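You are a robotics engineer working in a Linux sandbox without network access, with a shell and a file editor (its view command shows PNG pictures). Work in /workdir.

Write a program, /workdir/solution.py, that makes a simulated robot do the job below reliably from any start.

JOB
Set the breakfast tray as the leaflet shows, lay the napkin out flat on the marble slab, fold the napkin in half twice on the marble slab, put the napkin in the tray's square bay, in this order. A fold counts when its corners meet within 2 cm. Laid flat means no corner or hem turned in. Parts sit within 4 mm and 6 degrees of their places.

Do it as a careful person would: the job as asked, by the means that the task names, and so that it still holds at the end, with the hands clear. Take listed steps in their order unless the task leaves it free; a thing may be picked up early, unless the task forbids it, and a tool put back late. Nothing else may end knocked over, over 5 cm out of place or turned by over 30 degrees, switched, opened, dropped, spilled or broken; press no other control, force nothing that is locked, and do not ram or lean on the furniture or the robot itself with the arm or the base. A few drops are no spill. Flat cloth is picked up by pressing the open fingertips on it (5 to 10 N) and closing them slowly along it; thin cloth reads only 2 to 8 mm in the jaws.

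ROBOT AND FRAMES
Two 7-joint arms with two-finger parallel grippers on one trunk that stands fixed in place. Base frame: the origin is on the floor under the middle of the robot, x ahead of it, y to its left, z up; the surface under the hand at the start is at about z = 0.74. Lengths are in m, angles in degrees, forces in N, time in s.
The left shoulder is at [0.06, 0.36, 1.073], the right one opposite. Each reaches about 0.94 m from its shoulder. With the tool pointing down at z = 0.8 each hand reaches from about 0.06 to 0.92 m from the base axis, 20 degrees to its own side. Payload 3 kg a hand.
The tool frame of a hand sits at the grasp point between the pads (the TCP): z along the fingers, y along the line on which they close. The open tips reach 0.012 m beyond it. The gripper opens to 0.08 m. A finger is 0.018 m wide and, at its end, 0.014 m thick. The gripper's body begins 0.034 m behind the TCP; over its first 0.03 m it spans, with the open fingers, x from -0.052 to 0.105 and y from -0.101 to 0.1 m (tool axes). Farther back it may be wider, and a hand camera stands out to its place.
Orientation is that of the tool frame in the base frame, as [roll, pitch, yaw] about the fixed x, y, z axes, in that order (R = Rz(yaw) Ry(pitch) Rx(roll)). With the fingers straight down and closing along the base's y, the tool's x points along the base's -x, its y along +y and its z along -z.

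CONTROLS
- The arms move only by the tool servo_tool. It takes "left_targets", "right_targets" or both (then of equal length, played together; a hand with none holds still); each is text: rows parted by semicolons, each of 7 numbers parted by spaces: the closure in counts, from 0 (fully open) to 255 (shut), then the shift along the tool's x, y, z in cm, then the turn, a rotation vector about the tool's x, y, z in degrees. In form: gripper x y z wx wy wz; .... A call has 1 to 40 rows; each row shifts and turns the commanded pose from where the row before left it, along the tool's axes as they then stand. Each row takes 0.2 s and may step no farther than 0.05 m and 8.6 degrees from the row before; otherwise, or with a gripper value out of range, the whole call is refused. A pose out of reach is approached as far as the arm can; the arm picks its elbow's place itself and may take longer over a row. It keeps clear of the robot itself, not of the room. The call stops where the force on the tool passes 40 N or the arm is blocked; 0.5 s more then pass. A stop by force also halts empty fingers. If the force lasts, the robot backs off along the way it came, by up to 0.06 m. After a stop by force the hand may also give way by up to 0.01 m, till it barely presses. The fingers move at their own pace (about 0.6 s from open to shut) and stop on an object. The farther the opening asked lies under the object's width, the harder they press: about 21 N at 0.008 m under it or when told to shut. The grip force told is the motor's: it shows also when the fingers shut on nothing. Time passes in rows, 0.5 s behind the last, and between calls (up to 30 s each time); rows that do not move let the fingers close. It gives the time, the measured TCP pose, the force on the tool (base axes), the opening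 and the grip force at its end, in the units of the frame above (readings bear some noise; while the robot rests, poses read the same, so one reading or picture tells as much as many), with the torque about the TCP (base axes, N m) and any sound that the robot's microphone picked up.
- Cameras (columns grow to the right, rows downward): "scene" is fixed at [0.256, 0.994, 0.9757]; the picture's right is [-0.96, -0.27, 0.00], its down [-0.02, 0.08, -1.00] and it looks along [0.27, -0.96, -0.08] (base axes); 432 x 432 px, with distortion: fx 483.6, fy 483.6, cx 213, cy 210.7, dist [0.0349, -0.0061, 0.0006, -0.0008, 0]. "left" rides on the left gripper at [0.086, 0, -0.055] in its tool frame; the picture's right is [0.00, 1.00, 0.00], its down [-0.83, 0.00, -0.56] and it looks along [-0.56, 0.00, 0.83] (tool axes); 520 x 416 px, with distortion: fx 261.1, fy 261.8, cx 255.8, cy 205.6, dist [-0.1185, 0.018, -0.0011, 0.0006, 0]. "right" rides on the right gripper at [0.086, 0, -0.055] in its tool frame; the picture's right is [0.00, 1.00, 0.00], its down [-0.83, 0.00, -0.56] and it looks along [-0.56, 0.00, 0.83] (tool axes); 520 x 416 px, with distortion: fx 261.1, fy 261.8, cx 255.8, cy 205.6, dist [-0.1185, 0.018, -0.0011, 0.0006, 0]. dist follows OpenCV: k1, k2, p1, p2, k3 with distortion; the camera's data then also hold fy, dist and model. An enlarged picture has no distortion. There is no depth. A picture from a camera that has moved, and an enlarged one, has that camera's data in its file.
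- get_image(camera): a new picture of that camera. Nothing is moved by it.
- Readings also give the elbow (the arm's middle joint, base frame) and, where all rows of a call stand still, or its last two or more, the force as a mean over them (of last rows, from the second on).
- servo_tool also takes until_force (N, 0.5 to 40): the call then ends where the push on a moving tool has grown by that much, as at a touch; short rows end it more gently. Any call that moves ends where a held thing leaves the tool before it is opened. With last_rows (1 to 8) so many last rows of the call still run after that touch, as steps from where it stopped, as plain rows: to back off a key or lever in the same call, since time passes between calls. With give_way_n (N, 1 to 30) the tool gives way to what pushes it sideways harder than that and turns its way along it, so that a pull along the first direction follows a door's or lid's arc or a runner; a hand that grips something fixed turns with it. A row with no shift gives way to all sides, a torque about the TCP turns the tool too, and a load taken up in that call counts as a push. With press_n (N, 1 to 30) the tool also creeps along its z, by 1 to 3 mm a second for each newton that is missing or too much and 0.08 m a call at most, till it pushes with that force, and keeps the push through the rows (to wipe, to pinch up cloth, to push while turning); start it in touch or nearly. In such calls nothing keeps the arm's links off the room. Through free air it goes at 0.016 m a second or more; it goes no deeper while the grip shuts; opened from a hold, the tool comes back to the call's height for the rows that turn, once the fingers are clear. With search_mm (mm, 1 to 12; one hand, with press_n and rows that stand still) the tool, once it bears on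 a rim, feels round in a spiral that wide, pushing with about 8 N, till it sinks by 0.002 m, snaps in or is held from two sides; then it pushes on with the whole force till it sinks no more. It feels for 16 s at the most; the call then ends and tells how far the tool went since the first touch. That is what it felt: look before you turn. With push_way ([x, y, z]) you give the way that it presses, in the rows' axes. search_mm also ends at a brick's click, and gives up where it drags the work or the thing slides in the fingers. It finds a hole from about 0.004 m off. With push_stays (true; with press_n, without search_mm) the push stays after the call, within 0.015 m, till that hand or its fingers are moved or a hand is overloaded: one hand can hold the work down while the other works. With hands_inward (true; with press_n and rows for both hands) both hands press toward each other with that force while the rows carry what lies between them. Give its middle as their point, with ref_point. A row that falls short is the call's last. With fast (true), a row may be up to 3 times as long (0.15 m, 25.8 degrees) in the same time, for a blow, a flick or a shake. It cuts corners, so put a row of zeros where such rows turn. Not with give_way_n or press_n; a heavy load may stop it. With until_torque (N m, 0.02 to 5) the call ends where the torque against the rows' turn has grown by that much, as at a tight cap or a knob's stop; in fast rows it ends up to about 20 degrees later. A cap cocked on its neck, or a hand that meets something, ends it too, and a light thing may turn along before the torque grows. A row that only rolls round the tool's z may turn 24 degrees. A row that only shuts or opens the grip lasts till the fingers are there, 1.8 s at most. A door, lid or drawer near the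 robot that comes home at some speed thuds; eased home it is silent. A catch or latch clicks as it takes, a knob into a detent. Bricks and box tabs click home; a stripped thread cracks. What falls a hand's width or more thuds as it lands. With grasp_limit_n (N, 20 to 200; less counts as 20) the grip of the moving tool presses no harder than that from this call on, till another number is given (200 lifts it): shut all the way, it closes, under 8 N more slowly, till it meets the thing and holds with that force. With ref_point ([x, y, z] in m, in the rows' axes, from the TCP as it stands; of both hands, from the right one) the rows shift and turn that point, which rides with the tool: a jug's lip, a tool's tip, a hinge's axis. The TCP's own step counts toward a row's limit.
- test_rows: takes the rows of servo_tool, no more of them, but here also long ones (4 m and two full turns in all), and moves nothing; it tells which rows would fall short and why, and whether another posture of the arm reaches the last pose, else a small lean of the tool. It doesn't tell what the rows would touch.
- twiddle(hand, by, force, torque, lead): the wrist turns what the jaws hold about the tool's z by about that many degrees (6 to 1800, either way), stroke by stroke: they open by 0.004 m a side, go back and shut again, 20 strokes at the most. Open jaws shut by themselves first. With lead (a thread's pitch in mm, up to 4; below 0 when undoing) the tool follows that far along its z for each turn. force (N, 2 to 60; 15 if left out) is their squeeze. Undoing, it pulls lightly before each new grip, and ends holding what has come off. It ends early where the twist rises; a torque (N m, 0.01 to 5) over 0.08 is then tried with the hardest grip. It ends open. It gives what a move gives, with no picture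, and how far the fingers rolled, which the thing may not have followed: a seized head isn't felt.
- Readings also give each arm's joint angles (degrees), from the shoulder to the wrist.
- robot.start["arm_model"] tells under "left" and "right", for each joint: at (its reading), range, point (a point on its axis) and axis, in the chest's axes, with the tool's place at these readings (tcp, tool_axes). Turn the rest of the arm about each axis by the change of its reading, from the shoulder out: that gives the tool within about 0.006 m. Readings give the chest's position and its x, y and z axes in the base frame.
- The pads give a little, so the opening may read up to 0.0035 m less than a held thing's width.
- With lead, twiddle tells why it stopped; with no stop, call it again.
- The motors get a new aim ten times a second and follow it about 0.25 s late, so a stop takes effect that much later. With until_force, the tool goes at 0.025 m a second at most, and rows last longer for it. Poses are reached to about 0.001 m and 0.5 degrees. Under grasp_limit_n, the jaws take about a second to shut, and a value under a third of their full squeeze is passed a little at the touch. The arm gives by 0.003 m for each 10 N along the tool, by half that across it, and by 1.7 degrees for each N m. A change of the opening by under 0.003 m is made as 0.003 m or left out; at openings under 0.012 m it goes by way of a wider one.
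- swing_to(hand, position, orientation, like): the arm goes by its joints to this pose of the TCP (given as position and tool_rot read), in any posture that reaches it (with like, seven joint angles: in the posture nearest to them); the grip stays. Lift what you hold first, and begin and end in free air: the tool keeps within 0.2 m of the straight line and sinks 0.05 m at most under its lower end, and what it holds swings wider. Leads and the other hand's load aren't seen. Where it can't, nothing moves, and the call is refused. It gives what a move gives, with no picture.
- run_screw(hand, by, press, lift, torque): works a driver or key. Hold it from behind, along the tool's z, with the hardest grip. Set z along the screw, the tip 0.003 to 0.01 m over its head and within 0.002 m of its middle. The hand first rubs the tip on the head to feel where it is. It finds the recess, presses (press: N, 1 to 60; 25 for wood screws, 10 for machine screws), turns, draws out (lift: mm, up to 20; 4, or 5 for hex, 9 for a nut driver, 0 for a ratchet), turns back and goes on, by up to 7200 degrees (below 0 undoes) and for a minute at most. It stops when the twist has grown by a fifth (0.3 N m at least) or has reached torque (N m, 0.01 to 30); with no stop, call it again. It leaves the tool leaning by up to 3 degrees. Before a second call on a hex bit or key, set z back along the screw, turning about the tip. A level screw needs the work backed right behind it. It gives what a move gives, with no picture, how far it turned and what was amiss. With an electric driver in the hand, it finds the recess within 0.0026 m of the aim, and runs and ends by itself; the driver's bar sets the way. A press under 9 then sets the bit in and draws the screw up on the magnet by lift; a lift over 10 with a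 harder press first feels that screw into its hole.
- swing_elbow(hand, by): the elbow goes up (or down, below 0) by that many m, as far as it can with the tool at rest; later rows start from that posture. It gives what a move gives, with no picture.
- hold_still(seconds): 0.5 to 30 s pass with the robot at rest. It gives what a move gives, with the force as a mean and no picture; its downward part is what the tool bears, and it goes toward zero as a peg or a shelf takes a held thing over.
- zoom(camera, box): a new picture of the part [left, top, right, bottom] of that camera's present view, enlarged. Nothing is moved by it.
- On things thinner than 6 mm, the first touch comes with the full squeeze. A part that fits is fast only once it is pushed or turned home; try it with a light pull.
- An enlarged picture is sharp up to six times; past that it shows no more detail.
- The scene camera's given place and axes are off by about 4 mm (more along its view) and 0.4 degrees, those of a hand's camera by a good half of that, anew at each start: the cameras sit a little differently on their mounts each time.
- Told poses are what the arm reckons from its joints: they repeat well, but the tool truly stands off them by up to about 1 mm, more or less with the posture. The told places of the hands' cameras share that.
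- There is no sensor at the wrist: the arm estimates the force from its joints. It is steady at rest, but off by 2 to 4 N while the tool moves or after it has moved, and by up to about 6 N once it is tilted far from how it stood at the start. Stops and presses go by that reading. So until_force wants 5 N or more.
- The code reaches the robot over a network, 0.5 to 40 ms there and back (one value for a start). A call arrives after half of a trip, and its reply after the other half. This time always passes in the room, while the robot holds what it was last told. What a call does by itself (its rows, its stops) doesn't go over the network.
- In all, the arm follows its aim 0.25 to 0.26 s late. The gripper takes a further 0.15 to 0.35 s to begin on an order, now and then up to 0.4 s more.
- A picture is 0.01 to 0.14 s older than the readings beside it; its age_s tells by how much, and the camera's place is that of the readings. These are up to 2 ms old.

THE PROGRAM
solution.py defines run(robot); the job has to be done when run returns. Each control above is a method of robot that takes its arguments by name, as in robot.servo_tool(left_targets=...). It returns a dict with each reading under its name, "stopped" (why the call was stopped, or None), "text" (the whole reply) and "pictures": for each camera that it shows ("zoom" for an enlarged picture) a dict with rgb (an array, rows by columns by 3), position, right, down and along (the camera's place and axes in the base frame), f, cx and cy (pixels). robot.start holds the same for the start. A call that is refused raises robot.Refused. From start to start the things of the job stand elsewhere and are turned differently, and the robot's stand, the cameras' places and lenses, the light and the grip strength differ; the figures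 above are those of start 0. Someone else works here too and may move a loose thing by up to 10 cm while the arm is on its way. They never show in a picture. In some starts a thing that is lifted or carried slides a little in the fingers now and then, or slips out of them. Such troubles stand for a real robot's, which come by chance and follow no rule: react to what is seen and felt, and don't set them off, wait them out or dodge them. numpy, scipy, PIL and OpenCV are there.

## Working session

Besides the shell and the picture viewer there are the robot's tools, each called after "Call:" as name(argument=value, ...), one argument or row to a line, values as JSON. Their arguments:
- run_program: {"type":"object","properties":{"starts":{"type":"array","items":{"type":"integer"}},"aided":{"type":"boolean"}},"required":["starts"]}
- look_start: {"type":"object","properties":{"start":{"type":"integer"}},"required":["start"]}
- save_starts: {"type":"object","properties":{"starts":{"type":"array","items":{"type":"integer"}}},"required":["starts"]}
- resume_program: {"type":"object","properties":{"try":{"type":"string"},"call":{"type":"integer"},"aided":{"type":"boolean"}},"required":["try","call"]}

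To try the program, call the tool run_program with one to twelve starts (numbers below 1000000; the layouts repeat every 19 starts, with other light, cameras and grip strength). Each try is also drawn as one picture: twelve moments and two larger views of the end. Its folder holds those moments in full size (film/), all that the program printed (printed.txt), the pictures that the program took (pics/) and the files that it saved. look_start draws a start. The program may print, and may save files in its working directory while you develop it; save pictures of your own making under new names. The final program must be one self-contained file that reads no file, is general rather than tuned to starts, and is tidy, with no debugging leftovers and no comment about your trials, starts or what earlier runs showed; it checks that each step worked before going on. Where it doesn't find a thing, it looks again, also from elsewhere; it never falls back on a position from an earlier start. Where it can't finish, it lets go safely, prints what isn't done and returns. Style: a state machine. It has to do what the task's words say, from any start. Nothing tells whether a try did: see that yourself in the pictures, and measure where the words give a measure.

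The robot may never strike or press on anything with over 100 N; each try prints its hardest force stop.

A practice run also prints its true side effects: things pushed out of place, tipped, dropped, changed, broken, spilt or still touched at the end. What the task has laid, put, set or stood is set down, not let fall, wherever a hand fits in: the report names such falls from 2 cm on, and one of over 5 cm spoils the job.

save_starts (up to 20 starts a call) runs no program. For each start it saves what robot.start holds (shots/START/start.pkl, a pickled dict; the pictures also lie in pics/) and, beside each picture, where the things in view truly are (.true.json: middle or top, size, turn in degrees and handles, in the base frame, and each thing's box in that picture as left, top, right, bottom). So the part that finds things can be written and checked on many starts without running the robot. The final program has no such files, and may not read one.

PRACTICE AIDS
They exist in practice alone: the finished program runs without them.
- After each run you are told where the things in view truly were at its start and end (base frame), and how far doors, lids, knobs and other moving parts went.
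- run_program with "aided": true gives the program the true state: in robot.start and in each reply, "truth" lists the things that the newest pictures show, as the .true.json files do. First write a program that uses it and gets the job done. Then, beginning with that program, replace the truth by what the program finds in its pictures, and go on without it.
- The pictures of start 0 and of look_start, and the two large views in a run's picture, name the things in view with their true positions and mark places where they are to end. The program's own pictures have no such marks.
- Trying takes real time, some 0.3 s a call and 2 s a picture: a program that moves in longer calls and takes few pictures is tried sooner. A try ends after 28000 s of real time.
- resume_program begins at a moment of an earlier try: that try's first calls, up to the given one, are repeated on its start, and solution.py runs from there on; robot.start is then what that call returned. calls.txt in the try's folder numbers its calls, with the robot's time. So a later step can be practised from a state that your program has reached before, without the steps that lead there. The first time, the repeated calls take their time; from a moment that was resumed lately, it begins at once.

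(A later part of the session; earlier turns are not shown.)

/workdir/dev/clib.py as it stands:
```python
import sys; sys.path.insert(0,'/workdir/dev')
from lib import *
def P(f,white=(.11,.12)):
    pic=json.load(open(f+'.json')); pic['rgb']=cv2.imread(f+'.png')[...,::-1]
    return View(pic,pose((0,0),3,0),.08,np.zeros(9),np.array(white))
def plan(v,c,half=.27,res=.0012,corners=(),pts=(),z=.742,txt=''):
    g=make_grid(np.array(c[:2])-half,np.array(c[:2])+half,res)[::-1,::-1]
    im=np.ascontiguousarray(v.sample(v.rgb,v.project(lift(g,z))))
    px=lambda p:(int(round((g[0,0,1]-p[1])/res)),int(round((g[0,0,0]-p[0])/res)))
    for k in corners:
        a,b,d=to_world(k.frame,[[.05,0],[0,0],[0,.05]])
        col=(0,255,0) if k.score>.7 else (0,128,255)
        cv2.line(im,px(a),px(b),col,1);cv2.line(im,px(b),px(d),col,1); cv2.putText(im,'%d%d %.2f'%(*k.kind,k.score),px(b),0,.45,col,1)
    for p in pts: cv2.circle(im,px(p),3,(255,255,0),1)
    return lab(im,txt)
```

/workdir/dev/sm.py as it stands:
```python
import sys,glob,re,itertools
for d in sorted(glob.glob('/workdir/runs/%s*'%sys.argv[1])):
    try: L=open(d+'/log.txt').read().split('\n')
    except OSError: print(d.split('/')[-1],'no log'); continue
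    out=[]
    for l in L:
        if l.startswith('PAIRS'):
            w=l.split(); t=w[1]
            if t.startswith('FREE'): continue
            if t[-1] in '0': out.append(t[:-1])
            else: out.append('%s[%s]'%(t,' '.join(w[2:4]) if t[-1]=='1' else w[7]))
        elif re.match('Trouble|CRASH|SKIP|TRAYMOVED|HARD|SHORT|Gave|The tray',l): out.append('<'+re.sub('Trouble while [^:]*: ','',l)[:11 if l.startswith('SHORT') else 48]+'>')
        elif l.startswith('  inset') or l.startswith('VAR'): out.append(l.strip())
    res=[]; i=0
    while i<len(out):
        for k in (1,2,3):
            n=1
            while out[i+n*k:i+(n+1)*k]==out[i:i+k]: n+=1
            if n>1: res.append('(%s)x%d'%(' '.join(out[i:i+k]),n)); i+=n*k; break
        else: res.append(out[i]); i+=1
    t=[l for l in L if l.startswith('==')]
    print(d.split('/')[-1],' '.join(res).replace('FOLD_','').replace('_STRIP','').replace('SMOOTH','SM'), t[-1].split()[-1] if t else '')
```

Call:
run_program(
  starts=[190,192,193,194,195,196,197,198,201,204,205,206],
  aided=true,
)

```text
start 190: the program ran to its end; ended at 721 s after 443 calls; force stops 0; side effects: none; picture: runs/043_start190/film.png
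truly, at the start (base frame, m): blue coffee beaker middle [0.46, 0.215, 0.773], turned 96.0 degrees; small honey pot middle [0.704, 0.304, 0.766], turned 170.0 degrees; yellow egg cup middle [0.799, 0.211, 0.763], turned -121.0 degrees; boiled egg middle [0.585, 0.213, 0.767], turned -59.0 degrees; salt shaker middle [0.571, 0.343, 0.769], turned -16.0 degrees; pepper shaker middle [0.379, 0.354, 0.769], turned -150.0 degrees; green butter pot middle [0.323, 0.207, 0.754], turned -157.0 degrees; napkin middle [0.409, -0.063, 0.755], its own corners [[0.443, -0.031, 0.741], [0.498, -0.092, 0.759], [0.437, -0.183, 0.741], [0.303, 0.031, 0.743]], 33% lying open; marble slab top [0.495, -0.06, 0.74], turned 90.0 degrees; tray's square bay top [0.421, -0.406, 0.747], turned -90.0 degrees; wooden egg rest middle [0.46, 0.32, 0.749], turned -90.0 degrees; breakfast leaflet middle [0.738, -0.061, 0.873], turned -94.0 degrees; red feeder roof middle [0.525, 0.5, 0.78], turned 0.0 degrees; fat ball middle [0.355, 0.45, 0.781], turned -90.0 degrees; breakfast tray middle [0.488, -0.406, 0.756], turned -90.0 degrees; fat ball middle [0.355, 0.53, 0.781], turned -90.0 degrees
truly, at the end (base frame, m): blue coffee beaker middle [0.46, 0.215, 0.773], turned 96.0 degrees; small honey pot middle [0.704, 0.304, 0.766], turned 170.0 degrees; yellow egg cup middle [0.799, 0.211, 0.763], turned -121.0 degrees; boiled egg middle [0.575, 0.253, 0.76], turned 50.0 degrees; salt shaker middle [0.571, 0.343, 0.769], turned -16.0 degrees; pepper shaker middle [0.379, 0.354, 0.769], turned -150.0 degrees; green butter pot middle [0.323, 0.207, 0.754], turned -157.0 degrees; napkin middle [0.534, 0.039, 0.745], its own corners [[0.517, 0.089, 0.741], [0.622, -0.153, 0.75], [0.355, -0.056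, 0.741], [0.462, 0.193, 0.74]], 65% lying open; marble slab top [0.495, -0.06, 0.74], turned 90.0 degrees; tray's square bay top [0.421, -0.406, 0.747], turned -90.0 degrees; level float middle [0.44, -0.605, 0.785], turned -90.0 degrees; slotted plant pot middle [0.355, -0.61, 0.771], turned -90.0 degrees; cork stopper middle [0.515, -0.603, 0.765], turned -90.0 degrees; slotted plant pot middle [0.355, -0.693, 0.771], turned -90.0 degrees; clear sight tube middle [0.585, -0.605, 0.774], turned -90.0 degrees; breakfast tray middle [0.488, -0.406, 0.756], turned -90.0 degrees

start 192: the program ran to its end; ended at 714 s after 436 calls; force stops 0; side effects: none; picture: runs/043_start192/film.png
truly, at the start (base frame, m): blue coffee beaker middle [0.672, 0.186, 0.773], turned 3.0 degrees; small honey pot middle [0.627, 0.346, 0.766], turned 31.0 degrees; yellow egg cup middle [0.807, 0.224, 0.763], turned 154.0 degrees; boiled egg middle [0.515, 0.178, 0.767], turned 150.0 degrees; salt shaker middle [0.61, 0.202, 0.769], turned -177.0 degrees; pepper shaker middle [0.435, 0.189, 0.769], turned -88.0 degrees; green butter pot middle [0.377, 0.278, 0.754], turned 22.0 degrees; napkin middle [0.513, -0.109, 0.757], its own corners [[0.552, -0.064, 0.741], [0.596, -0.12, 0.759], [0.563, -0.176, 0.749], [0.392, -0.033, 0.741]], 31% lying open; marble slab top [0.545, -0.06, 0.74], turned 90.0 degrees; tray's square bay top [0.471, -0.406, 0.747], turned -90.0 degrees; breakfast tray middle [0.538, -0.406, 0.756], turned -90.0 degrees; wooden egg rest middle [0.51, 0.32, 0.749], turned -90.0 degrees; fat ball middle [0.405, 0.45, 0.781], turned -90.0 degrees; breakfast leaflet middle [0.826, -0.055, 0.873], turned -89.0 degrees; red feeder roof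 middle [0.575, 0.5, 0.78], turned 0.0 degrees; fat ball middle [0.405, 0.53, 0.781], turned -90.0 degrees
truly, at the end (base frame, m): blue coffee beaker middle [0.745, 0.185, 0.773], turned -24.0 degrees; small honey pot middle [0.627, 0.346, 0.766], turned 31.0 degrees; yellow egg cup middle [0.807, 0.224, 0.763], turned 154.0 degrees; boiled egg middle [0.703, 0.211, 0.76], turned 83.0 degrees; salt shaker middle [0.68, 0.266, 0.769], turned -60.0 degrees; pepper shaker middle [0.435, 0.189, 0.769], turned -88.0 degrees; green butter pot middle [0.377, 0.278, 0.754], turned 22.0 degrees; napkin middle [0.642, -0.013, 0.744], its own corners [[0.605, 0.195, 0.747], [0.498, -0.033, 0.757], [0.66, -0.221, 0.745], [0.588, 0.039, 0.742]], 62% lying open; marble slab top [0.545, -0.06, 0.74], turned 90.0 degrees; tray's square bay top [0.471, -0.406, 0.747], turned -90.0 degrees; fat ball middle [0.405, 0.53, 0.781], turned -90.0 degrees; fat ball middle [0.405, 0.61, 0.781], turned -90.0 degrees; slotted plant pot middle [0.405, -0.61, 0.771], turned -90.0 degrees; level float middle [0.49, -0.605, 0.785], turned -90.0 degrees; fat ball middle [0.405, 0.45, 0.781], turned -90.0 degrees; slotted plant pot middle [0.405, -0.693, 0.771], turned -90.0 degrees

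start 193: the program ran to its end; ended at 444 s after 261 calls; force stops 0; side effects: none; picture: runs/043_start193/film.png
truly, at the start (base frame, m): blue coffee beaker middle [0.788, 0.339, 0.773], turned 45.0 degrees; small honey pot middle [0.689, 0.232, 0.766], turned 94.0 degrees; yellow egg cup middle [0.587, 0.296, 0.763], turned -83.0 degrees; boiled egg middle [0.428, 0.276, 0.767], turned 45.0 degrees; salt shaker middle [0.414, 0.415, 0.769], turned 1.0 degrees; pepper shaker middle [0.497, 0.419, 0.769], turned -18.0 degrees; green butter pot middle [0.529, 0.227, 0.754], turned 25.0 degrees; napkin middle [0.565, 0.051, 0.757], its own corners [[0.599, 0.079, 0.74], [0.652, 0.034, 0.771], [0.554, -0.026, 0.741], [0.473, 0.147, 0.742]], 33% lying open; marble slab top [0.595, -0.01, 0.74], turned 90.0 degrees; tray's square bay top [0.521, -0.356, 0.747], turned -90.0 degrees; wooden egg rest middle [0.56, 0.37, 0.749], turned -90.0 degrees; fat ball middle [0.455, 0.5, 0.781], turned -90.0 degrees; breakfast tray middle [0.588, -0.356, 0.756], turned -90.0 degrees; red feeder roof middle [0.625, 0.55, 0.78], turned 0.0 degrees; fat ball middle [0.455, 0.58, 0.781], turned -90.0 degrees; breakfast leaflet middle [0.854, -0.005, 0.873], turned -91.0 degrees
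truly, at the end (base frame, m): blue coffee beaker middle [0.788, 0.339, 0.773], turned 45.0 degrees; small honey pot middle [0.689, 0.267, 0.766], turned 94.0 degrees; yellow egg cup middle [0.587, 0.296, 0.763], turned -83.0 degrees; boiled egg middle [0.428, 0.276, 0.767], turned 45.0 degrees; salt shaker middle [0.414, 0.415, 0.769], turned 1.0 degrees; pepper shaker middle [0.497, 0.419, 0.769], turned -18.0 degrees; green butter pot middle [0.529, 0.227, 0.754], turned 25.0 degrees; napkin middle [0.522, -0.351, 0.75], its own corners [[0.458, -0.261, 0.755], [0.447, -0.271, 0.759], [0.444, -0.27, 0.748], [0.464, -0.275, 0.762]], 26% lying open; marble slab top [0.595, -0.01, 0.74], turned 90.0 degrees; tray's square bay top [0.521, -0.356, 0.747], turned -90.0 degrees; fat ball middle [0.455, 0.58, 0.781], turned -90.0 degrees; fat ball middle [0.455, 0.5, 0.781], turned -90.0 degrees; fat ball middle [0.455, 0.66, 0.781], turned -90.0 degrees; red feeder roof middle [0.625, 0.55, 0.78], turned 0.0 degrees; breakfast tray middle [0.588, -0.356, 0.756], turned -90.0 degrees; wooden egg rest middle [0.56, 0.37, 0.749], turned -90.0 degrees

start 194: the program ran to its end; ended at 740 s after 397 calls; force stops 0; side effects: none; picture: runs/043_start194/film.png
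truly, at the start (base frame, m): blue coffee beaker middle [0.742, 0.414, 0.773], turned -73.0 degrees; small honey pot middle [0.644, 0.435, 0.766], turned 94.0 degrees; yellow egg cup middle [0.421, 0.345, 0.763], turned 30.0 degrees; boiled egg middle [0.739, 0.501, 0.767], turned 53.0 degrees; salt shaker middle [0.387, 0.495, 0.769], turned -3.0 degrees; pepper shaker middle [0.602, 0.37, 0.769], turned 33.0 degrees; green butter pot middle [0.365, 0.44, 0.754], turned 70.0 degrees; napkin middle [0.522, 0.062, 0.757], its own corners [[0.542, 0.096, 0.741], [0.621, 0.05, 0.767], [0.554, -0.043, 0.741], [0.385, 0.116, 0.741]], 37% lying open; marble slab top [0.545, 0.09, 0.74], turned 90.0 degrees; tray's square bay top [0.471, -0.256, 0.747], turned -90.0 degrees; breakfast leaflet middle [0.787, 0.093, 0.873], turned -92.0 degrees; wooden egg rest middle [0.51, 0.47, 0.749], turned -90.0 degrees; breakfast tray middle [0.538, -0.256, 0.756], turned -90.0 degrees; fat ball middle [0.405, 0.6, 0.781], turned -90.0 degrees; red feeder roof middle [0.575, 0.65, 0.78], turned 0.0 degrees; fat ball middle [0.405, 0.68, 0.781], turned -90.0 degrees
truly, at the end (base frame, m): blue coffee beaker middle [0.742, 0.414, 0.773], turned -73.0 degrees; small honey pot middle [0.645, 0.445, 0.766], turned 96.0 degrees; boiled egg middle [0.739, 0.501, 0.767], turned 53.0 degrees; salt shaker middle [0.387, 0.495, 0.769], turned -3.0 degrees; pepper shaker middle [0.602, 0.37, 0.769], turned 33.0 degrees; green butter pot middle [0.365, 0.44, 0.754], turned 70.0 degrees; napkin middle [0.513, 0.106, 0.741], its own corners [[0.675, -0.053, 0.741], [0.653, 0.255, 0.741], [0.352, 0.262, 0.752], [0.365, -0.045, 0.752]], 97% lying open; marble slab top [0.545, 0.09, 0.74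], turned 90.0 degrees; tray's square bay top [0.471, -0.256, 0.747], turned -90.0 degrees; breakfast leaflet middle [0.787, 0.093, 0.873], turned -92.0 degrees; slotted plant pot middle [0.405, -0.543, 0.771], turned -90.0 degrees; slotted plant pot middle [0.405, -0.626, 0.771], turned -90.0 degrees; slotted plant pot middle [0.405, -0.46, 0.771], turned -90.0 degrees; parsley seedling middle [0.405, -0.703, 0.787], turned -90.0 degrees; level float middle [0.49, -0.455, 0.785], turned -90.0 degrees; bamboo deck middle [0.494, -0.655, 0.763], turned -90.0 degrees

start 195: the program ran to its end; ended at 728 s after 368 calls; force stops 0; side effects: none; picture: runs/043_start195/film.png
truly, at the start (base frame, m): blue coffee beaker middle [0.81, 0.248, 0.773], turned 38.0 degrees; small honey pot middle [0.751, 0.333, 0.766], turned -120.0 degrees; yellow egg cup middle [0.634, 0.227, 0.763], turned -93.0 degrees; boiled egg middle [0.71, 0.234, 0.767], turned -140.0 degrees; salt shaker middle [0.544, 0.224, 0.769], turned 178.0 degrees; pepper shaker middle [0.489, 0.233, 0.769], turned -145.0 degrees; green butter pot middle [0.444, 0.177, 0.754], turned 81.0 degrees; napkin middle [0.638, -0.044, 0.756], its own corners [[0.654, -0.016, 0.741], [0.733, -0.039, 0.743], [0.705, -0.144, 0.742], [0.497, 0.008, 0.741]], 34% lying open; marble slab top [0.645, -0.06, 0.74], turned 90.0 degrees; tray's square bay top [0.571, -0.406, 0.747], turned -90.0 degrees; wooden egg rest middle [0.61, 0.32, 0.749], turned -90.0 degrees; fat ball middle [0.505, 0.45, 0.781], turned -90.0 degrees; breakfast tray middle [0.638, -0.406, 0.756], turned -90.0 degrees; red feeder roof middle [0.675, 0.5, 0.78], turned 0.0 degrees; fat ball middle [0.505, 0.53, 0.781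], turned -90.0 degrees; slotted plant pot middle [0.505, -0.61, 0.771], turned -90.0 degrees
truly, at the end (base frame, m): blue coffee beaker middle [0.811, 0.249, 0.773], turned 36.0 degrees; small honey pot middle [0.751, 0.333, 0.766], turned -120.0 degrees; yellow egg cup middle [0.634, 0.227, 0.763], turned -93.0 degrees; boiled egg middle [0.71, 0.234, 0.767], turned -140.0 degrees; salt shaker middle [0.544, 0.224, 0.769], turned 178.0 degrees; pepper shaker middle [0.489, 0.233, 0.769], turned -145.0 degrees; green butter pot middle [0.444, 0.177, 0.754], turned 81.0 degrees; napkin middle [0.619, -0.04, 0.743], its own corners [[0.472, 0.048, 0.741], [0.786, 0.016, 0.747], [0.78, 0.034, 0.746], [0.47, 0.049, 0.753]], 50% lying open; marble slab top [0.645, -0.06, 0.74], turned 90.0 degrees; tray's square bay top [0.571, -0.406, 0.747], turned -90.0 degrees; breakfast leaflet middle [0.913, -0.038, 0.873], turned -89.0 degrees; fat ball middle [0.505, 0.53, 0.781], turned -90.0 degrees; fat ball middle [0.505, 0.61, 0.781], turned -90.0 degrees; fat ball middle [0.505, 0.45, 0.781], turned -90.0 degrees; short roof peg middle [0.5, 0.697, 0.767], turned -90.0 degrees; short roof peg middle [0.545, 0.697, 0.767], turned -90.0 degrees

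start 196: the program ran to its end; ended at 457 s after 265 calls; force stops 0; side effects: none; picture: runs/043_start196/film.png
truly, at the start (base frame, m): blue coffee beaker middle [0.737, 0.303, 0.773], turned 148.0 degrees; small honey pot middle [0.827, 0.339, 0.766], turned 22.0 degrees; yellow egg cup middle [0.624, 0.276, 0.763], turned 163.0 degrees; boiled egg middle [0.533, 0.246, 0.767], turned 13.0 degrees; salt shaker middle [0.69, 0.405, 0.769], turned -18.0 degrees; pepper shaker middle [0.488, 0.315, 0.769], turned 83.0 degrees; green butter pot middle [0.478, 0.37, 0.754], turned 176.0 degrees; napkin middle [0.621, -0.013, 0.755], its own corners [[0.653, 0.0, 0.741], [0.675, -0.08, 0.741], [0.563, -0.176, 0.741], [0.544, 0.111, 0.741]], 40% lying open; marble slab top [0.645, -0.01, 0.74], turned 90.0 degrees; tray's square bay top [0.571, -0.356, 0.747], turned -90.0 degrees; fat ball middle [0.505, 0.66, 0.781], turned -90.0 degrees; fat ball middle [0.505, 0.58, 0.781], turned -90.0 degrees; short roof peg middle [0.5, 0.747, 0.767], turned -90.0 degrees; short roof peg middle [0.545, 0.747, 0.767], turned -90.0 degrees; fat ball middle [0.505, 0.5, 0.781], turned -90.0 degrees; breakfast tray middle [0.638, -0.356, 0.756], turned -90.0 degrees
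truly, at the end (base frame, m): blue coffee beaker middle [0.737, 0.303, 0.773], turned 149.0 degrees; small honey pot middle [0.827, 0.339, 0.766], turned 22.0 degrees; yellow egg cup middle [0.624, 0.276, 0.763], turned 163.0 degrees; boiled egg middle [0.533, 0.246, 0.767], turned 13.0 degrees; salt shaker middle [0.69, 0.405, 0.769], turned -18.0 degrees; pepper shaker middle [0.488, 0.315, 0.769], turned 83.0 degrees; green butter pot middle [0.478, 0.37, 0.754], turned 176.0 degrees; napkin middle [0.571, -0.343, 0.75], its own corners [[0.492, -0.254, 0.762], [0.503, -0.271, 0.754], [0.502, -0.267, 0.751], [0.488, -0.278, 0.754]], 27% lying open; marble slab top [0.645, -0.01, 0.74], turned 90.0 degrees; tray's square bay top [0.571, -0.356, 0.747], turned -90.0 degrees; breakfast tray middle [0.638, -0.356, 0.756], turned -90.0 degrees; red feeder roof middle [0.675, 0.55, 0.78], turned 0.0 degrees; wooden egg rest middle [0.61, 0.37, 0.749], turned -90.0 degrees; level float middle [0.59, -0.555, 0.785], turned -90.0 degrees; cork stopper middle [0.665, -0.553, 0.765], turned -90.0 degrees; clear sight tube middle [0.735, -0.555, 0.774], turned -90.0 degrees

start 197: the program ran to its end; ended at 458 s after 265 calls; force stops 0; side effects: none; picture: runs/043_start197/film.png
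truly, at the start (base frame, m): blue coffee beaker middle [0.793, 0.245, 0.773], turned 3.0 degrees; small honey pot middle [0.454, 0.31, 0.766], turned 166.0 degrees; yellow egg cup middle [0.704, 0.204, 0.763], turned 140.0 degrees; boiled egg middle [0.671, 0.292, 0.767], turned -22.0 degrees; salt shaker middle [0.493, 0.371, 0.769], turned 16.0 degrees; pepper shaker middle [0.427, 0.217, 0.769], turned 45.0 degrees; green butter pot middle [0.591, 0.216, 0.754], turned 87.0 degrees; napkin middle [0.581, -0.077, 0.755], its own corners [[0.612, -0.044, 0.741], [0.671, -0.105, 0.741], [0.61, -0.187, 0.744], [0.451, 0.006, 0.741]], 36% lying open; marble slab top [0.595, -0.06, 0.74], turned 90.0 degrees; tray's square bay top [0.521, -0.406, 0.747], turned -90.0 degrees; breakfast tray middle [0.588, -0.406, 0.756], turned -90.0 degrees; wooden egg rest middle [0.56, 0.32, 0.749], turned -90.0 degrees; clear sight tube middle [0.685, -0.605, 0.774], turned -90.0 degrees; cork stopper middle [0.615, -0.603, 0.765], turned -90.0 degrees; breakfast leaflet middle [0.887, -0.06, 0.873], turned -90.0 degrees; level float middle [0.54, -0.605, 0.785], turned -90.0 degrees
truly, at the end (base frame, m): blue coffee beaker middle [0.793, 0.245, 0.773], turned 3.0 degrees; small honey pot middle [0.454, 0.31, 0.766], turned 166.0 degrees; yellow egg cup middle [0.704, 0.204, 0.763], turned 140.0 degrees; boiled egg middle [0.671, 0.292, 0.767], turned -22.0 degrees; salt shaker middle [0.493, 0.371, 0.769], turned 16.0 degrees; pepper shaker middle [0.427, 0.217, 0.769], turned 45.0 degrees; green butter pot middle [0.591, 0.216, 0.754], turned 87.0 degrees; napkin middle [0.513, -0.4, 0.75], its own corners [[0.434, -0.319, 0.752], [0.429, -0.333, 0.753], [0.43, -0.333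, 0.748], [0.454, -0.337, 0.757]], 25% lying open; marble slab top [0.595, -0.06, 0.74], turned 90.0 degrees; tray's square bay top [0.521, -0.406, 0.747], turned -90.0 degrees; fat ball middle [0.455, 0.53, 0.781], turned -90.0 degrees; fat ball middle [0.455, 0.61, 0.781], turned -90.0 degrees; fat ball middle [0.455, 0.45, 0.781], turned -90.0 degrees; red feeder roof middle [0.625, 0.5, 0.78], turned 0.0 degrees; breakfast tray middle [0.588, -0.406, 0.756], turned -90.0 degrees; wooden egg rest middle [0.56, 0.32, 0.749], turned -90.0 degrees

start 198: the program ran to its end; ended at 722 s after 389 calls; force stops 0; side effects: none; picture: runs/043_start198/film.png
truly, at the start (base frame, m): blue coffee beaker middle [0.757, 0.23, 0.773], turned 67.0 degrees; small honey pot middle [0.475, 0.257, 0.766], turned -92.0 degrees; yellow egg cup middle [0.727, 0.346, 0.763], turned -162.0 degrees; boiled egg middle [0.647, 0.236, 0.767], turned 109.0 degrees; salt shaker middle [0.576, 0.249, 0.769], turned 47.0 degrees; pepper shaker middle [0.534, 0.413, 0.769], turned -35.0 degrees; green butter pot middle [0.467, 0.365, 0.754], turned -56.0 degrees; napkin middle [0.64, -0.015, 0.755], its own corners [[0.679, 0.011, 0.741], [0.732, -0.07, 0.762], [0.636, -0.119, 0.741], [0.548, 0.088, 0.741]], 36% lying open; marble slab top [0.645, -0.01, 0.74], turned 90.0 degrees; tray's square bay top [0.571, -0.356, 0.747], turned -90.0 degrees; breakfast tray middle [0.638, -0.356, 0.756], turned -90.0 degrees; wooden egg rest middle [0.61, 0.37, 0.749], turned -90.0 degrees; fat ball middle [0.505, 0.5, 0.781], turned -90.0 degrees; red feeder roof middle [0.675, 0.55, 0.78], turned 0.0 degrees; fat ball middle [0.505, 0.58, 0.781], turned -90.0 degrees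; level float middle [0.59, -0.555, 0.785], turned -90.0 degrees
truly, at the end (base frame, m): blue coffee beaker middle [0.81, 0.244, 0.773], turned 52.0 degrees; small honey pot middle [0.475, 0.257, 0.766], turned -92.0 degrees; yellow egg cup middle [0.727, 0.346, 0.763], turned -162.0 degrees; boiled egg middle [0.718, 0.262, 0.761], turned 110.0 degrees; salt shaker middle [0.576, 0.249, 0.769], turned 47.0 degrees; pepper shaker middle [0.534, 0.413, 0.769], turned -35.0 degrees; green butter pot middle [0.467, 0.365, 0.754], turned -56.0 degrees; napkin middle [0.631, 0.019, 0.744], its own corners [[0.721, 0.084, 0.747], [0.7, 0.08, 0.742], [0.712, 0.09, 0.746], [0.708, 0.092, 0.748]], 26% lying open; marble slab top [0.645, -0.01, 0.74], turned 90.0 degrees; tray's square bay top [0.571, -0.356, 0.747], turned -90.0 degrees; fat ball middle [0.505, 0.58, 0.781], turned -90.0 degrees; fat ball middle [0.505, 0.5, 0.781], turned -90.0 degrees; fat ball middle [0.505, 0.66, 0.781], turned -90.0 degrees; short roof peg middle [0.5, 0.747, 0.767], turned -90.0 degrees; short roof peg middle [0.545, 0.747, 0.767], turned -90.0 degrees; red feeder roof middle [0.675, 0.55, 0.78], turned 0.0 degrees

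start 201: the program ran to its end; ended at 748 s after 421 calls; force stops 0; side effects: napkin is still touched; picture: runs/043_start201/film.png
truly, at the start (base frame, m): blue coffee beaker middle [0.659, 0.195, 0.773], turned -113.0 degrees; small honey pot middle [0.793, 0.238, 0.766], turned 173.0 degrees; yellow egg cup middle [0.545, 0.133, 0.763], turned 20.0 degrees; boiled egg middle [0.455, 0.139, 0.767], turned -95.0 degrees; salt shaker middle [0.344, 0.288, 0.769], turned -51.0 degrees; pepper shaker middle [0.437, 0.24, 0.769], turned -164.0 degrees; green butter pot middle [0.372, 0.205, 0.754], turned -31.0 degrees; napkin middle [0.489, -0.18, 0.757], its own corners [[0.507, -0.141, 0.741], [0.588, -0.185, 0.768], [0.512, -0.279, 0.741], [0.342, -0.117, 0.741]], 36% lying open; marble slab top [0.545, -0.11, 0.74], turned 90.0 degrees; tray's square bay top [0.471, -0.456, 0.747], turned -90.0 degrees; breakfast tray middle [0.538, -0.456, 0.756], turned -90.0 degrees; wooden egg rest middle [0.51, 0.27, 0.749], turned -90.0 degrees; red feeder roof middle [0.575, 0.45, 0.78], turned 0.0 degrees; fat ball middle [0.405, 0.4, 0.781], turned -90.0 degrees; breakfast leaflet middle [0.834, -0.031, 0.873], turned -91.0 degrees; fat ball middle [0.405, 0.48, 0.781], turned -90.0 degrees
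truly, at the end (base frame, m): blue coffee beaker middle [0.658, 0.21, 0.773], turned -113.0 degrees; small honey pot middle [0.793, 0.238, 0.766], turned 173.0 degrees; yellow egg cup middle [0.543, 0.138, 0.763], turned 13.0 degrees; boiled egg middle [0.455, 0.139, 0.767], turned -95.0 degrees; salt shaker middle [0.344, 0.288, 0.769], turned -51.0 degrees; pepper shaker middle [0.437, 0.24, 0.769], turned -164.0 degrees; green butter pot middle [0.372, 0.205, 0.754], turned -31.0 degrees; napkin middle [0.487, -0.091, 0.747], its own corners [[0.362, -0.03, 0.776], [0.651, -0.032, 0.749], [0.642, -0.02, 0.753], [0.367, -0.021, 0.797]], 47% lying open; tray's square bay top [0.471, -0.456, 0.747], turned -90.0 degrees; wooden egg rest middle [0.51, 0.27, 0.749], turned -90.0 degrees; breakfast tray middle [0.538, -0.456, 0.756], turned -90.0 degrees; fat ball middle [0.405, 0.4, 0.781], turned -90.0 degrees

start 204: the program ran to its end; ended at 454 s after 266 calls; force stops 0; side effects: none; picture: runs/043_start204/film.png
truly, at the start (base frame, m): blue coffee beaker middle [0.377, 0.318, 0.773], turned 169.0 degrees; small honey pot middle [0.515, 0.179, 0.766], turned 90.0 degrees; yellow egg cup middle [0.602, 0.244, 0.763], turned -98.0 degrees; boiled egg middle [0.398, 0.233, 0.767], turned -148.0 degrees; salt shaker middle [0.496, 0.252, 0.769], turned -28.0 degrees; pepper shaker middle [0.653, 0.354, 0.769], turned -22.0 degrees; green butter pot middle [0.453, 0.33, 0.754], turned 93.0 degrees; napkin middle [0.494, -0.045, 0.753], its own corners [[0.527, -0.013, 0.741], [0.595, -0.073, 0.741], [0.525, -0.192, 0.741], [0.347, 0.01, 0.741]], 38% lying open; marble slab top [0.545, -0.06, 0.74], turned 90.0 degrees; tray's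 square bay top [0.471, -0.406, 0.747], turned -90.0 degrees; wooden egg rest middle [0.51, 0.32, 0.749], turned -90.0 degrees; breakfast tray middle [0.538, -0.406, 0.756], turned -90.0 degrees; fat ball middle [0.405, 0.45, 0.781], turned -90.0 degrees; red feeder roof middle [0.575, 0.5, 0.78], turned 0.0 degrees; breakfast leaflet middle [0.814, 0.033, 0.873], turned -85.0 degrees; fat ball middle [0.405, 0.53, 0.781], turned -90.0 degrees
truly, at the end (base frame, m): blue coffee beaker middle [0.377, 0.318, 0.773], turned 169.0 degrees; small honey pot middle [0.515, 0.179, 0.766], turned 90.0 degrees; yellow egg cup middle [0.602, 0.244, 0.763], turned -98.0 degrees; boiled egg middle [0.398, 0.233, 0.767], turned -148.0 degrees; salt shaker middle [0.496, 0.252, 0.769], turned -28.0 degrees; pepper shaker middle [0.653, 0.354, 0.769], turned -22.0 degrees; green butter pot middle [0.453, 0.33, 0.754], turned 93.0 degrees; napkin middle [0.461, -0.399, 0.75], its own corners [[0.375, -0.325, 0.75], [0.38, -0.331, 0.748], [0.381, -0.33, 0.748], [0.38, -0.333, 0.754]], 26% lying open; marble slab top [0.545, -0.06, 0.74], turned 90.0 degrees; tray's square bay top [0.471, -0.406, 0.747], turned -90.0 degrees; fat ball middle [0.405, 0.53, 0.781], turned -90.0 degrees; fat ball middle [0.405, 0.61, 0.781], turned -90.0 degrees; fat ball middle [0.405, 0.45, 0.781], turned -90.0 degrees; red feeder roof middle [0.575, 0.5, 0.78], turned 0.0 degrees; breakfast tray middle [0.538, -0.406, 0.756], turned -90.0 degrees; joinery board middle [0.53, 0.775, 0.759], turned -90.0 degrees

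start 205: the program ran to its end; ended at 479 s after 285 calls; force stops 1, the hardest at 40 N; side effects: none; picture: runs/043_start205/film.png
truly, at the start (base frame, m): blue coffee beaker middle [0.661, 0.289, 0.773], turned -142.0 degrees; small honey pot middle [0.759, 0.391, 0.766], turned 10.0 degrees; yellow egg cup middle [0.574, 0.337, 0.763], turned -82.0 degrees; boiled egg middle [0.626, 0.428, 0.767], turned 114.0 degrees; salt shaker middle [0.39, 0.299, 0.769], turned 5.0 degrees; pepper shaker middle [0.396, 0.397, 0.769], turned -24.0 degrees; green butter pot middle [0.471, 0.315, 0.754], turned -175.0 degrees; napkin middle [0.533, 0.043, 0.756], its own corners [[0.548, 0.079, 0.741], [0.623, 0.043, 0.746], [0.57, -0.077, 0.741], [0.401, 0.103, 0.742]], 35% lying open; marble slab top [0.545, 0.04, 0.74], turned 90.0 degrees; tray's square bay top [0.471, -0.306, 0.747], turned -90.0 degrees; breakfast leaflet middle [0.821, 0.035, 0.873], turned -88.0 degrees; breakfast tray middle [0.538, -0.306, 0.756], turned -90.0 degrees; wooden egg rest middle [0.51, 0.42, 0.749], turned -90.0 degrees; fat ball middle [0.405, 0.55, 0.781], turned -90.0 degrees; red feeder roof middle [0.575, 0.6, 0.78], turned 0.0 degrees; clear sight tube middle [0.635, -0.505, 0.774], turned -90.0 degrees
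truly, at the end (base frame, m): blue coffee beaker middle [0.696, 0.328, 0.773], turned -131.0 degrees; small honey pot middle [0.759, 0.391, 0.766], turned 10.0 degrees; yellow egg cup middle [0.574, 0.337, 0.763], turned -82.0 degrees; boiled egg middle [0.626, 0.428, 0.767], turned 114.0 degrees; salt shaker middle [0.39, 0.299, 0.769], turned 5.0 degrees; pepper shaker middle [0.396, 0.397, 0.769], turned -24.0 degrees; green butter pot middle [0.471, 0.315, 0.754], turned -175.0 degrees; napkin middle [0.471, -0.295, 0.751], its own corners [[0.399, -0.219, 0.755], [0.409, -0.215, 0.748], [0.397, -0.22, 0.748], [0.393, -0.21, 0.754]], 27% lying open; marble slab top [0.545, 0.04, 0.74], turned 90.0 degrees; tray's square bay top [0.471, -0.306, 0.747], turned -90.0 degrees; fat ball middle [0.405, 0.55, 0.781], turned -90.0 degrees; fat ball middle [0.405, 0.63, 0.781], turned -90.0 degrees; red feeder roof middle [0.575, 0.6, 0.78], turned 0.0 degrees; wooden egg rest middle [0.51, 0.42, 0.749], turned -90.0 degrees; breakfast tray middle [0.538, -0.306, 0.756], turned -90.0 degrees; level float middle [0.49, -0.505, 0.785], turned -90.0 degrees

start 206: the program ran to its end; ended at 728 s after 423 calls; force stops 0; side effects: none; picture: runs/043_start206/film.png
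truly, at the start (base frame, m): blue coffee beaker middle [0.625, 0.325, 0.773], turned -130.0 degrees; small honey pot middle [0.486, 0.299, 0.766], turned 161.0 degrees; yellow egg cup middle [0.38, 0.456, 0.763], turned 6.0 degrees; boiled egg middle [0.45, 0.424, 0.767], turned -110.0 degrees; salt shaker middle [0.426, 0.329, 0.769], turned 174.0 degrees; pepper shaker middle [0.387, 0.382, 0.769], turned -28.0 degrees; green butter pot middle [0.662, 0.449, 0.754], turned -121.0 degrees; napkin middle [0.503, 0.085, 0.755], its own corners [[0.53, 0.114, 0.741], [0.602, 0.072, 0.741], [0.526, -0.058, 0.741], [0.372, 0.141, 0.742]], 35% lying open; marble slab top [0.545, 0.04, 0.74], turned 90.0 degrees; tray's square bay top [0.471, -0.306, 0.747], turned -90.0 degrees; wooden egg rest middle [0.51, 0.42, 0.749], turned -90.0 degrees; fat ball middle [0.405, 0.55, 0.781], turned -90.0 degrees; red feeder roof middle [0.575, 0.6, 0.78], turned 0.0 degrees; breakfast tray middle [0.538, -0.306, 0.756], turned -90.0 degrees; fat ball middle [0.405, 0.63, 0.781], turned -90.0 degrees; breakfast leaflet middle [0.818, 0.098, 0.873], turned -94.0 degrees
truly, at the end (base frame, m): blue coffee beaker middle [0.625, 0.326, 0.773], turned -126.0 degrees; small honey pot middle [0.486, 0.299, 0.766], turned 161.0 degrees; yellow egg cup middle [0.38, 0.456, 0.763], turned 6.0 degrees; boiled egg middle [0.45, 0.424, 0.767], turned -110.0 degrees; salt shaker middle [0.426, 0.329, 0.769], turned 174.0 degrees; pepper shaker middle [0.387, 0.382, 0.769], turned -28.0 degrees; green butter pot middle [0.662, 0.449, 0.754], turned -121.0 degrees; napkin middle [0.463, -0.3, 0.75], its own corners [[0.381, -0.221, 0.753], [0.381, -0.234, 0.752], [0.384, -0.231, 0.748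], [0.383, -0.23, 0.76]], 25% lying open; marble slab top [0.545, 0.04, 0.74], turned 90.0 degrees; tray's square bay top [0.471, -0.306, 0.747], turned -90.0 degrees; fat ball middle [0.405, 0.55, 0.781], turned -90.0 degrees; slotted plant pot middle [0.405, -0.593, 0.771], turned -90.0 degrees; slotted plant pot middle [0.405, -0.51, 0.771], turned -90.0 degrees; fat ball middle [0.405, 0.63, 0.781], turned -90.0 degrees; level float middle [0.49, -0.505, 0.785], turned -90.0 degrees; slotted plant pot middle [0.405, -0.676, 0.771], turned -90.0 degrees
```

```bash
cd /workdir; python3 dev/sm.py 043; grep -h "  elbow" runs/043_start{190,198}/log.txt | cut -c1-210 | head -12; grep -c "  elbow" runs/043*/log.txt | tr '\n' ' '; grep -c "SWING" runs/043*/log.txt | cut -d: -f2| tr '\n' ' '; grep -h "  half\|  back" runs/043*/log.txt | cut -c1-13 | tr '\n' ' '
```

```text
043_start190 (SPREAD)x5 (<the napkin is nowhere to be seen.>)x13 <Gave up: time> 702.5
043_start192 <SHORT left > <the left hand was stopped on its way (fell short> <SHORT left > <the napkin was not carried (fell short).> (<SHORT left >)x2 SPREAD (<the napkin is nowhere to be seen.>)x15 <Gave up letting go of the napkin. Not done: seat> 684.4
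043_start193 SPREAD SM ONCE1[14/14 23/14] SM1[13/12 17/8] TURN1[11/9 17/7] TWICE2[26/21] SM2[21/16] LINE_UP2[20/15] pinched[27/23] STOW2[25/21] <The tray is set, and the napkin lies folded in i> 444.0
043_start194 SPREAD SM ONCE1[13/8 20/14] SM1[22/21 24/22] TURN1[22/21 24/21] TWICE2[232/232] SM2[237/236] <a corner of the napkin was not caught.> <SHORT left > (SPREAD)x4 SM <Gave up: time> 706.0
043_start195 <SHORT left > <the left hand was stopped on its way (fell short> (SPREAD SM)x2 (SPREAD)x2 SM SPREAD SM ONCE1[15/14 15/4] SM1[13/6 18/18] TURN1[12/2 19/19] <Gave up: time> 712.7
043_start196 SPREAD SM ONCE1[3/3 17/16] SM1[4/4 12/11] TURN1[4/4 12/10] TWICE2[19/19] SM2[20/20] LINE_UP2[21/21] pinched[23/23] STOW2[26/24] <The tray is set, and the napkin lies folded in i> 456.8
043_start197 SPREAD SM ONCE1[15/15 17/8] SM1[11/2 17/17] TURN1[11/2 17/17] TWICE2[40/39] SM2[38/37] LINE_UP2[37/36] pinched[31/30] STOW2[27/27] <The tray is set, and the napkin lies folded in i> 457.9
043_start198 <SHORT left > <the napkin was not carried (fell short).> (<SHORT left >)x2 SPREAD <SHORT left > <the left hand was stopped on its way (fell short> (SPREAD)x2 SM SPREAD SM ONCE1[9/8 9/9] SM1[9/8 11/10] TURN1[8/8 12/11] TWICE2[21/19] SM2[22/21] <Gave up: time> 708.4
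043_start201 (SPREAD)x6 SM SPREAD SM ONCE1[10/8 19/12] SM1[13/11 18/12] TURN1[13/11 18/11] <SHORT left > <the napkin was not carried (fell short).> <Gave up: time> 718.8
043_start204 SPREAD SM ONCE1[16/11 18/9] SM1[11/4 15/11] TURN1[11/4 14/9] TWICE2[20/19] SM2[21/21] LINE_UP2[21/21] pinched[13/13] STOW2[10/9] <The tray is set, and the napkin lies folded in i> 453.9
043_start205 <SHORT left > (SPREAD)x2 SM <HARD 239.7 {'press_n': 7} stopped in row 6 (left> ONCE1[6/5 14/14] SM1[6/5 16/15] TURN1[6/6 15/15] TWICE2[20/19] SM2[18/17] LINE_UP2[18/18] pinched[18/17] STOW2[18/17] <The tray is set, and the napkin lies folded in i> 478.5
043_start206 SPREAD SM ONCE1[7/4 23/15] SM1[9/6 18/8] TURN1[9/5 18/8] TWICE2[24/24] SM2[24/24] LINE_UP2[24/23] pinched[17/17] STOW2[13/13] (<no hand can get at the napkin.>)x11 <Gave up: time> 717.2
  elbow right [24.0, -14.3, 18.9, 148.0, -26.9, 33.7, -106.1] 18.4 -> [24.0, -14.3, 18.9, 148.0, -26.9, 33.7, -106.1] 19.2 [-0.1 -0.3 -0.3  0.1 -0.2 -0.1]
  elbow left [23.3, 1.4, 30.4, 129.6, -33.3, 43.3, -92.9] 45.0 -> [23.3, 1.4, 30.4, 129.6, -33.3, 43.3, -92.9] 45.9 [-0.3 -0.1  0.3  0.   0.2  0.1]
  elbow left [-0.4, -26.2, -26.6, 142.7, -13.1, 61.8, -18.3] 67.8 -> [-11.9, -24.3, -16.0, 143.0, -7.6, 60.9, -22.8] 68.9 [ 0.4 -0.1 -0.1 -0.   0.1  0.2]
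  elbow right [6.6, -4.0, 27.2, 116.8, 7.6, 74.9, 31.3] 74.5 -> [6.6, -4.0, 27.3, 116.8, 7.6, 74.9, 31.3] 75.3 [-0.4  0.9 -0.2 -0.1  0.1 -0.3]
  elbow left [13.8, 11.5, 36.1, 151.4, -19.5, 20.6, 99.7] 94.3 -> [13.8, 11.5, 36.1, 151.4, -19.4, 20.6, 99.7] 95.1 [-1.2  0.8 -0.7 -0.   0.2  0.1]
  elbow left [0.2, -26.9, -27.1, 143.1, -13.6, 61.6, -17.8] 130.8 -> [-12.6, -24.7, -15.3, 143.4, -7.3, 60.6, -22.9] 131.9 [-0.3 -0.9  0.9  0.   0.2 -0.2]
  elbow right [-4.3, -4.4, 37.5, 116.7, 8.6, 75.4, 29.8] 136.1 -> [-4.3, -4.4, 37.5, 116.7, 8.6, 75.4, 29.8] 137.0 [ 0.5 -1.6 -0.4  0.4  0.2  0.1]
  elbow left [-0.5, -26.0, -26.5, 143.0, -12.9, 61.4, -18.6] 195.6 -> [-16.6, -23.7, -11.5, 143.2, -5.3, 60.4, -24.8] 196.8 [ 0.8 -0.9 -2.1 -0.2 -0.1  0.2]
  elbow right [-3.2, -4.2, 36.6, 116.4, 8.3, 75.6, 30.5] 201.0 -> [-3.2, -4.2, 36.6, 116.4, 8.3, 75.6, 30.5] 201.8 [ 0.4  0.1  0.6  0.  -0.   0.1]
  elbow right [-2.7, 25.7, 15.7, 129.5, -40.8, 14.1, 47.6] 206.7 -> [-2.7, 25.6, 15.7, 129.5, -40.8, 14.1, 47.5] 207.6 [-0.2 -0.2  0.7  0.1 -0.2 -0. ]
  elbow right [-13.1, -4.8, 46.1, 116.6, 9.3, 75.2, 29.5] 265.0 -> [-13.1, -4.8, 46.1, 116.6, 9.3, 75.2, 29.5] 265.8 [ 1.3 -0.5 -1.6  0.1  0.2 -0.1]
  elbow right [-13.7, 28.7, 30.6, 124.5, -26.2, 32.9, 41.0] 270.8 -> [-5.8, 26.7, 23.0, 125.0, -19.1, 31.5, 36.2] 271.8 [ 1.7  0.1 -1.8  0.2  0.3 -0. ]
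runs/043_start190/log.txt:29 runs/043_start192/log.txt:22 runs/043_start193/log.txt:8 runs/043_start194/log.txt:17 runs/043_start195/log.txt:16 runs/043_start196/log.txt:11 runs/043_start197/log.txt:12 runs/043_start198/log.txt:9 runs/043_start201/log.txt:18 runs/043_start204/log.txt:11 runs/043_start205/log.txt:15 runs/043_start206/log.txt:18 0 0 0 0 2 0 0 0 1 0 0 0   half 0.1365   back -0.28   half 0.1371   back -0.28   half 0.1417   back -0.28   half 0.1595   back -0.28   half 0.1522   back -0.28   half 0.1903   back -0.28   half 0.1200   back -0.28   half 0.1403   back -0.28   half 0.0970   back -0.28   half 0.1767   back -0.28   half 0.1447   back -0.28   half 0.1561   back -0.28   half 0.1493   back -0.28   half 0.1431   back -0.28   half 0.1513   back -0.28   half 0.1412   back -0.28   half 0.1218   back -0.28   half 0.1460   back -0.28   half 0.1183   back -0.28   half 0.1502   back -0.28   half 0.1416   back -0.28   half 0.1187   back -0.28   half 0.1252   back -0.28   half 0.1240   back -0.28   half 0.1342   back -0.28   half 0.1313   back -0.28   half 0.1398   back -0.28   half 0.1403   back -0.28   half 0.1287   back -0.28   half 0.1422   back -0.28   half 0.1421   back -0.28 
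```

```bash
cd /workdir && python3 dev/see.py 8 0.45 '043_start190:v*_pair*' '043_start195:v*_pair*' '043_start201:v*_pair*' '043_start194:v*_pair*' '043_start198:v*_pair*' '043_start192:v*_pair*' '043_start205:v*_pair*' '043_start206:v3[0-6]_survey*'; for s in 190 195 201; do grep -E "  half|NAP SPREAD|  flat|  sheet" runs/043_start$s/log.txt | sed 's/array//g; s/np.float64//; s/  */ /g' | cut -c1-150 | head -19; done
```

```text
 sheet (([ -0.1149, 0.0058, -35.1109]), ([0.2391, 0.2037]), (0.691))
 half 0.13655234344382378 [ 0.1 -3.2 2.6] [-0.2 4. 0. ]
NAP SPREAD0 [[0.331, 0.12, 0.741], [0.346, -0.199, 0.741], [0.575, -0.173, 0.745], [0.626, 0.099, 0.756]] 0.8 0.776
 sheet (([-0.0227, 0.0173, -2.0229]), ([0.315, 0.316]), (0.836))
 half 0.13711458711603225 [ 2.2 -0.1 2.9] [-0.3 -0.3 -0.4]
NAP SPREAD0 [[0.598, 0.105, 0.746], [0.6, -0.196, 0.756], [0.295, -0.231, 0.741], [0.287, 0.087, 0.746]] 0.98 0.756
 sheet (([-0.0648, 0.0007, 3.5717]), ([0.3593, 0.3289]), (0.888))
 half 0.14175003527336422 [ 1.4 -0.9 1.2] [-1. 2.8 -0.9]
NAP SPREAD0 [[0.611, 0.115, 0.748], [0.591, -0.196, 0.753], [0.27, -0.176, 0.741], [0.309, 0.14, 0.747]] 0.98 0.753
 sheet (([-0.0662, 0.0369, -3.9056]), ([0.3621, 0.3294]), (0.872))
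NAP SPREAD0 [[0.394, -0.031, 0.741], [0.528, -0.209, 0.757], [0.439, -0.051, 0.741], [0.309, 0.03, 0.741]] 0.44 0.777
 sheet (([ -0.0952, -0.0004, -33.1574]), ([0.3855, 0.1934]), (0.641))
 half 0.15950451404270663 [ 2. -2.6 -1.2] [ 0. 4.5 -0.8]
NAP SPREAD0 [[0.517, 0.089, 0.741], [0.622, -0.153, 0.75], [0.355, -0.056, 0.741], [0.462, 0.193, 0.74]] 0.65 0.767
 sheet (([ 0.0418, 0.108 , -15.7985]), ([0.2896, 0.3366]), (0.723))
 sheet (([ 0.0264, -0.0153, 18.8617]), ([0.2865, 0.1987]), (0.575))
 sheet (([ 0.045 , 0.1085, -16.7438]), ([0.2898, 0.3518]), (0.697))
 sheet (([ 0.0418, 0.1087, -15.7176]), ([0.2895, 0.3364]), (0.724))
 sheet (([ 0.0269, -0.0172, 18.5795]), ([0.2869, 0.1969]), (0.564))
 sheet (([-0.0317, 0.0109, 8.0958]), ([0.2126, 0.2063]), (0.776))
 sheet (([-0.0807, -0.0245, 26.8956]), ([0.1664, 0.3629]), (0.634))
 half 0.15610461235978904 [-1.1 -3.9 -0.5] [-0.3 2.8 -0.4]
NAP SPREAD0 [[0.548, 0.158, 0.741], [0.74, 0.102, 0.75], [0.819, -0.188, 0.741], [0.509, -0.158, 0.741]] 0.84 0.763
 sheet (([ 0.0333, 0.0406, -6.6978]), ([0.3104, 0.3262]), (0.866))
 sheet (([ 0.0346, 0.0387, -7.7426]), ([0.3159, 0.325 ]), (0.874))
 flat 00 0.96 [ 0.5479 0.1599 -98.6066] 01 0.98 [ 0.5089 -0.1574 -8.3186] 10 0.20 [ 0.8405 0.1165 -188.7506] 10 0.81 [ 0.8091 -0.2006 81.9694]
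 half 0.1493512052177685 [-0.1 -2.5 0.7] [0. 2.6 1.4]
NAP SPREAD0 [[0.77, 0.096, 0.759], [0.5, 0.127, 0.742], [0.481, -0.19, 0.741], [0.78, -0.176, 0.749]] 0.94 0.768
 sheet (([ 0.0028, 0.0204, -2.2428]), ([0.3244, 0.3222]), (0.94))
 sheet (([ 0.0037, 0.0207, -2.4396]), ([0.3259, 0.3236]), (0.95))
 flat 01 0.96 [ 0.5029 0.128 -93.0156] 11 0.97 [ 0.482 -0.1928 -0.9996] 10 0.73 [ 0.8033 0.1147 -180.2796] 10 0.94 [ 0.802 -0.2002 87.5604]
NAP SPREAD0 [[0.481, -0.005, 0.754], [0.561, 0.059, 0.743], [0.682, -0.198, 0.757], [0.47, -0.023, 0.765]] 0.36 0.781
 sheet (([ -0.0588, 0. , -42.0269]), ([0.3397, 0.148 ]), (0.71))
 half 0.14310385214940932 [ 0.7 -2.4 1. ] [-1.8 3.3 -1.4]
NAP SPREAD0 [[0.519, 0.173, 0.753], [0.494, -0.129, 0.742], [0.809, -0.162, 0.75], [0.783, 0.124, 0.741]] 0.92 0.763
 sheet (([ 0.023 , 0.0754, -4.4614]), ([0.3221, 0.328 ]), (0.92))
 sheet (([ 0.0231, 0.0752, -4.4614]), ([0.3223, 0.3281]), (0.919))
 half 0.15130364337979438 [ 0.3 -0.4 0.2] [-1.7 0.6 -0.2]
 sheet (([-0.0707, -0.0904, 8.7023]), ([0.237 , 0.2102]), (0.743))
 half 0.11870127421388534 [ 2.8 -2.6 1.4] [ 1.6 4. -1.9]
NAP SPREAD0 [[0.374, 0.088, 0.741], [0.357, -0.146, 0.741], [0.67, -0.226, 0.741], [0.683, 0.043, 0.758]] 0.86 0.763
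 sheet (([-0.0238, 0.0382, -4.8681]), ([0.3278, 0.2995]), (0.898))
 half 0.1252072781430856 [ 1.4 -1.9 0.9] [ 1.5 0.9 -1.8]
NAP SPREAD0 [[0.697, 0.021, 0.754], [0.687, -0.205, 0.743], [0.369, -0.198, 0.745], [0.383, 0.044, 0.741]] 0.86 0.754
 sheet (([-0.0074, 0.0076, -2.3824]), ([0.3276, 0.2869]), (0.95))
 half 0.1240544436930818 [ 2.3 -4.5 0. ] [ 0.8 1.6 -0.5]
NAP SPREAD0 [[0.397, 0.065, 0.741], [0.371, -0.159, 0.741], [0.688, -0.234, 0.743], [0.696, 0.012, 0.754]] 0.85 0.755
 sheet (([-0.0094, 0.0212, -7.3713]), ([0.3256, 0.288 ]), (0.938))
NAP SPREAD0 [[0.435, -0.075, 0.741], [0.578, -0.22, 0.744], [0.426, -0.061, 0.741], [0.396, -0.043, 0.741]] 0.34 0.774
 sheet (([ -0.0437, -0.0195, -29.8933]), ([0.3147, 0.1819]), (0.608))
 half 0.13426565085679956 [ 2.5 -3.4 0.9] [ 0.3 2.9 -2.2]
NAP SPREAD0 [[0.569, 0.026, 0.741], [0.666, -0.143, 0.741], [0.399, -0.122, 0.741], [0.56, 0.099, 0.741]] 0.65 0.763
 sheet (([ 0.053 , 0.0626, -22.1788]), ([0.3078, 0.3179]), (0.682))
 half 0.13137378924275572 [ 1.1 -3. 0.3] [ 1.3 0.6 -1.1]
NAP SPREAD0 [[0.396, 0.105, 0.741], [0.397, -0.203, 0.741], [0.711, -0.189, 0.754], [0.648, 0.079, 0.741]] 0.91 0.763
 sheet (([0.0105, 0.0661, 1.4536]), ([0.3217, 0.3237]), (0.915))
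 sheet (([0.0101, 0.0666, 1.4536]), ([0.3208, 0.3226]), (0.919))
```

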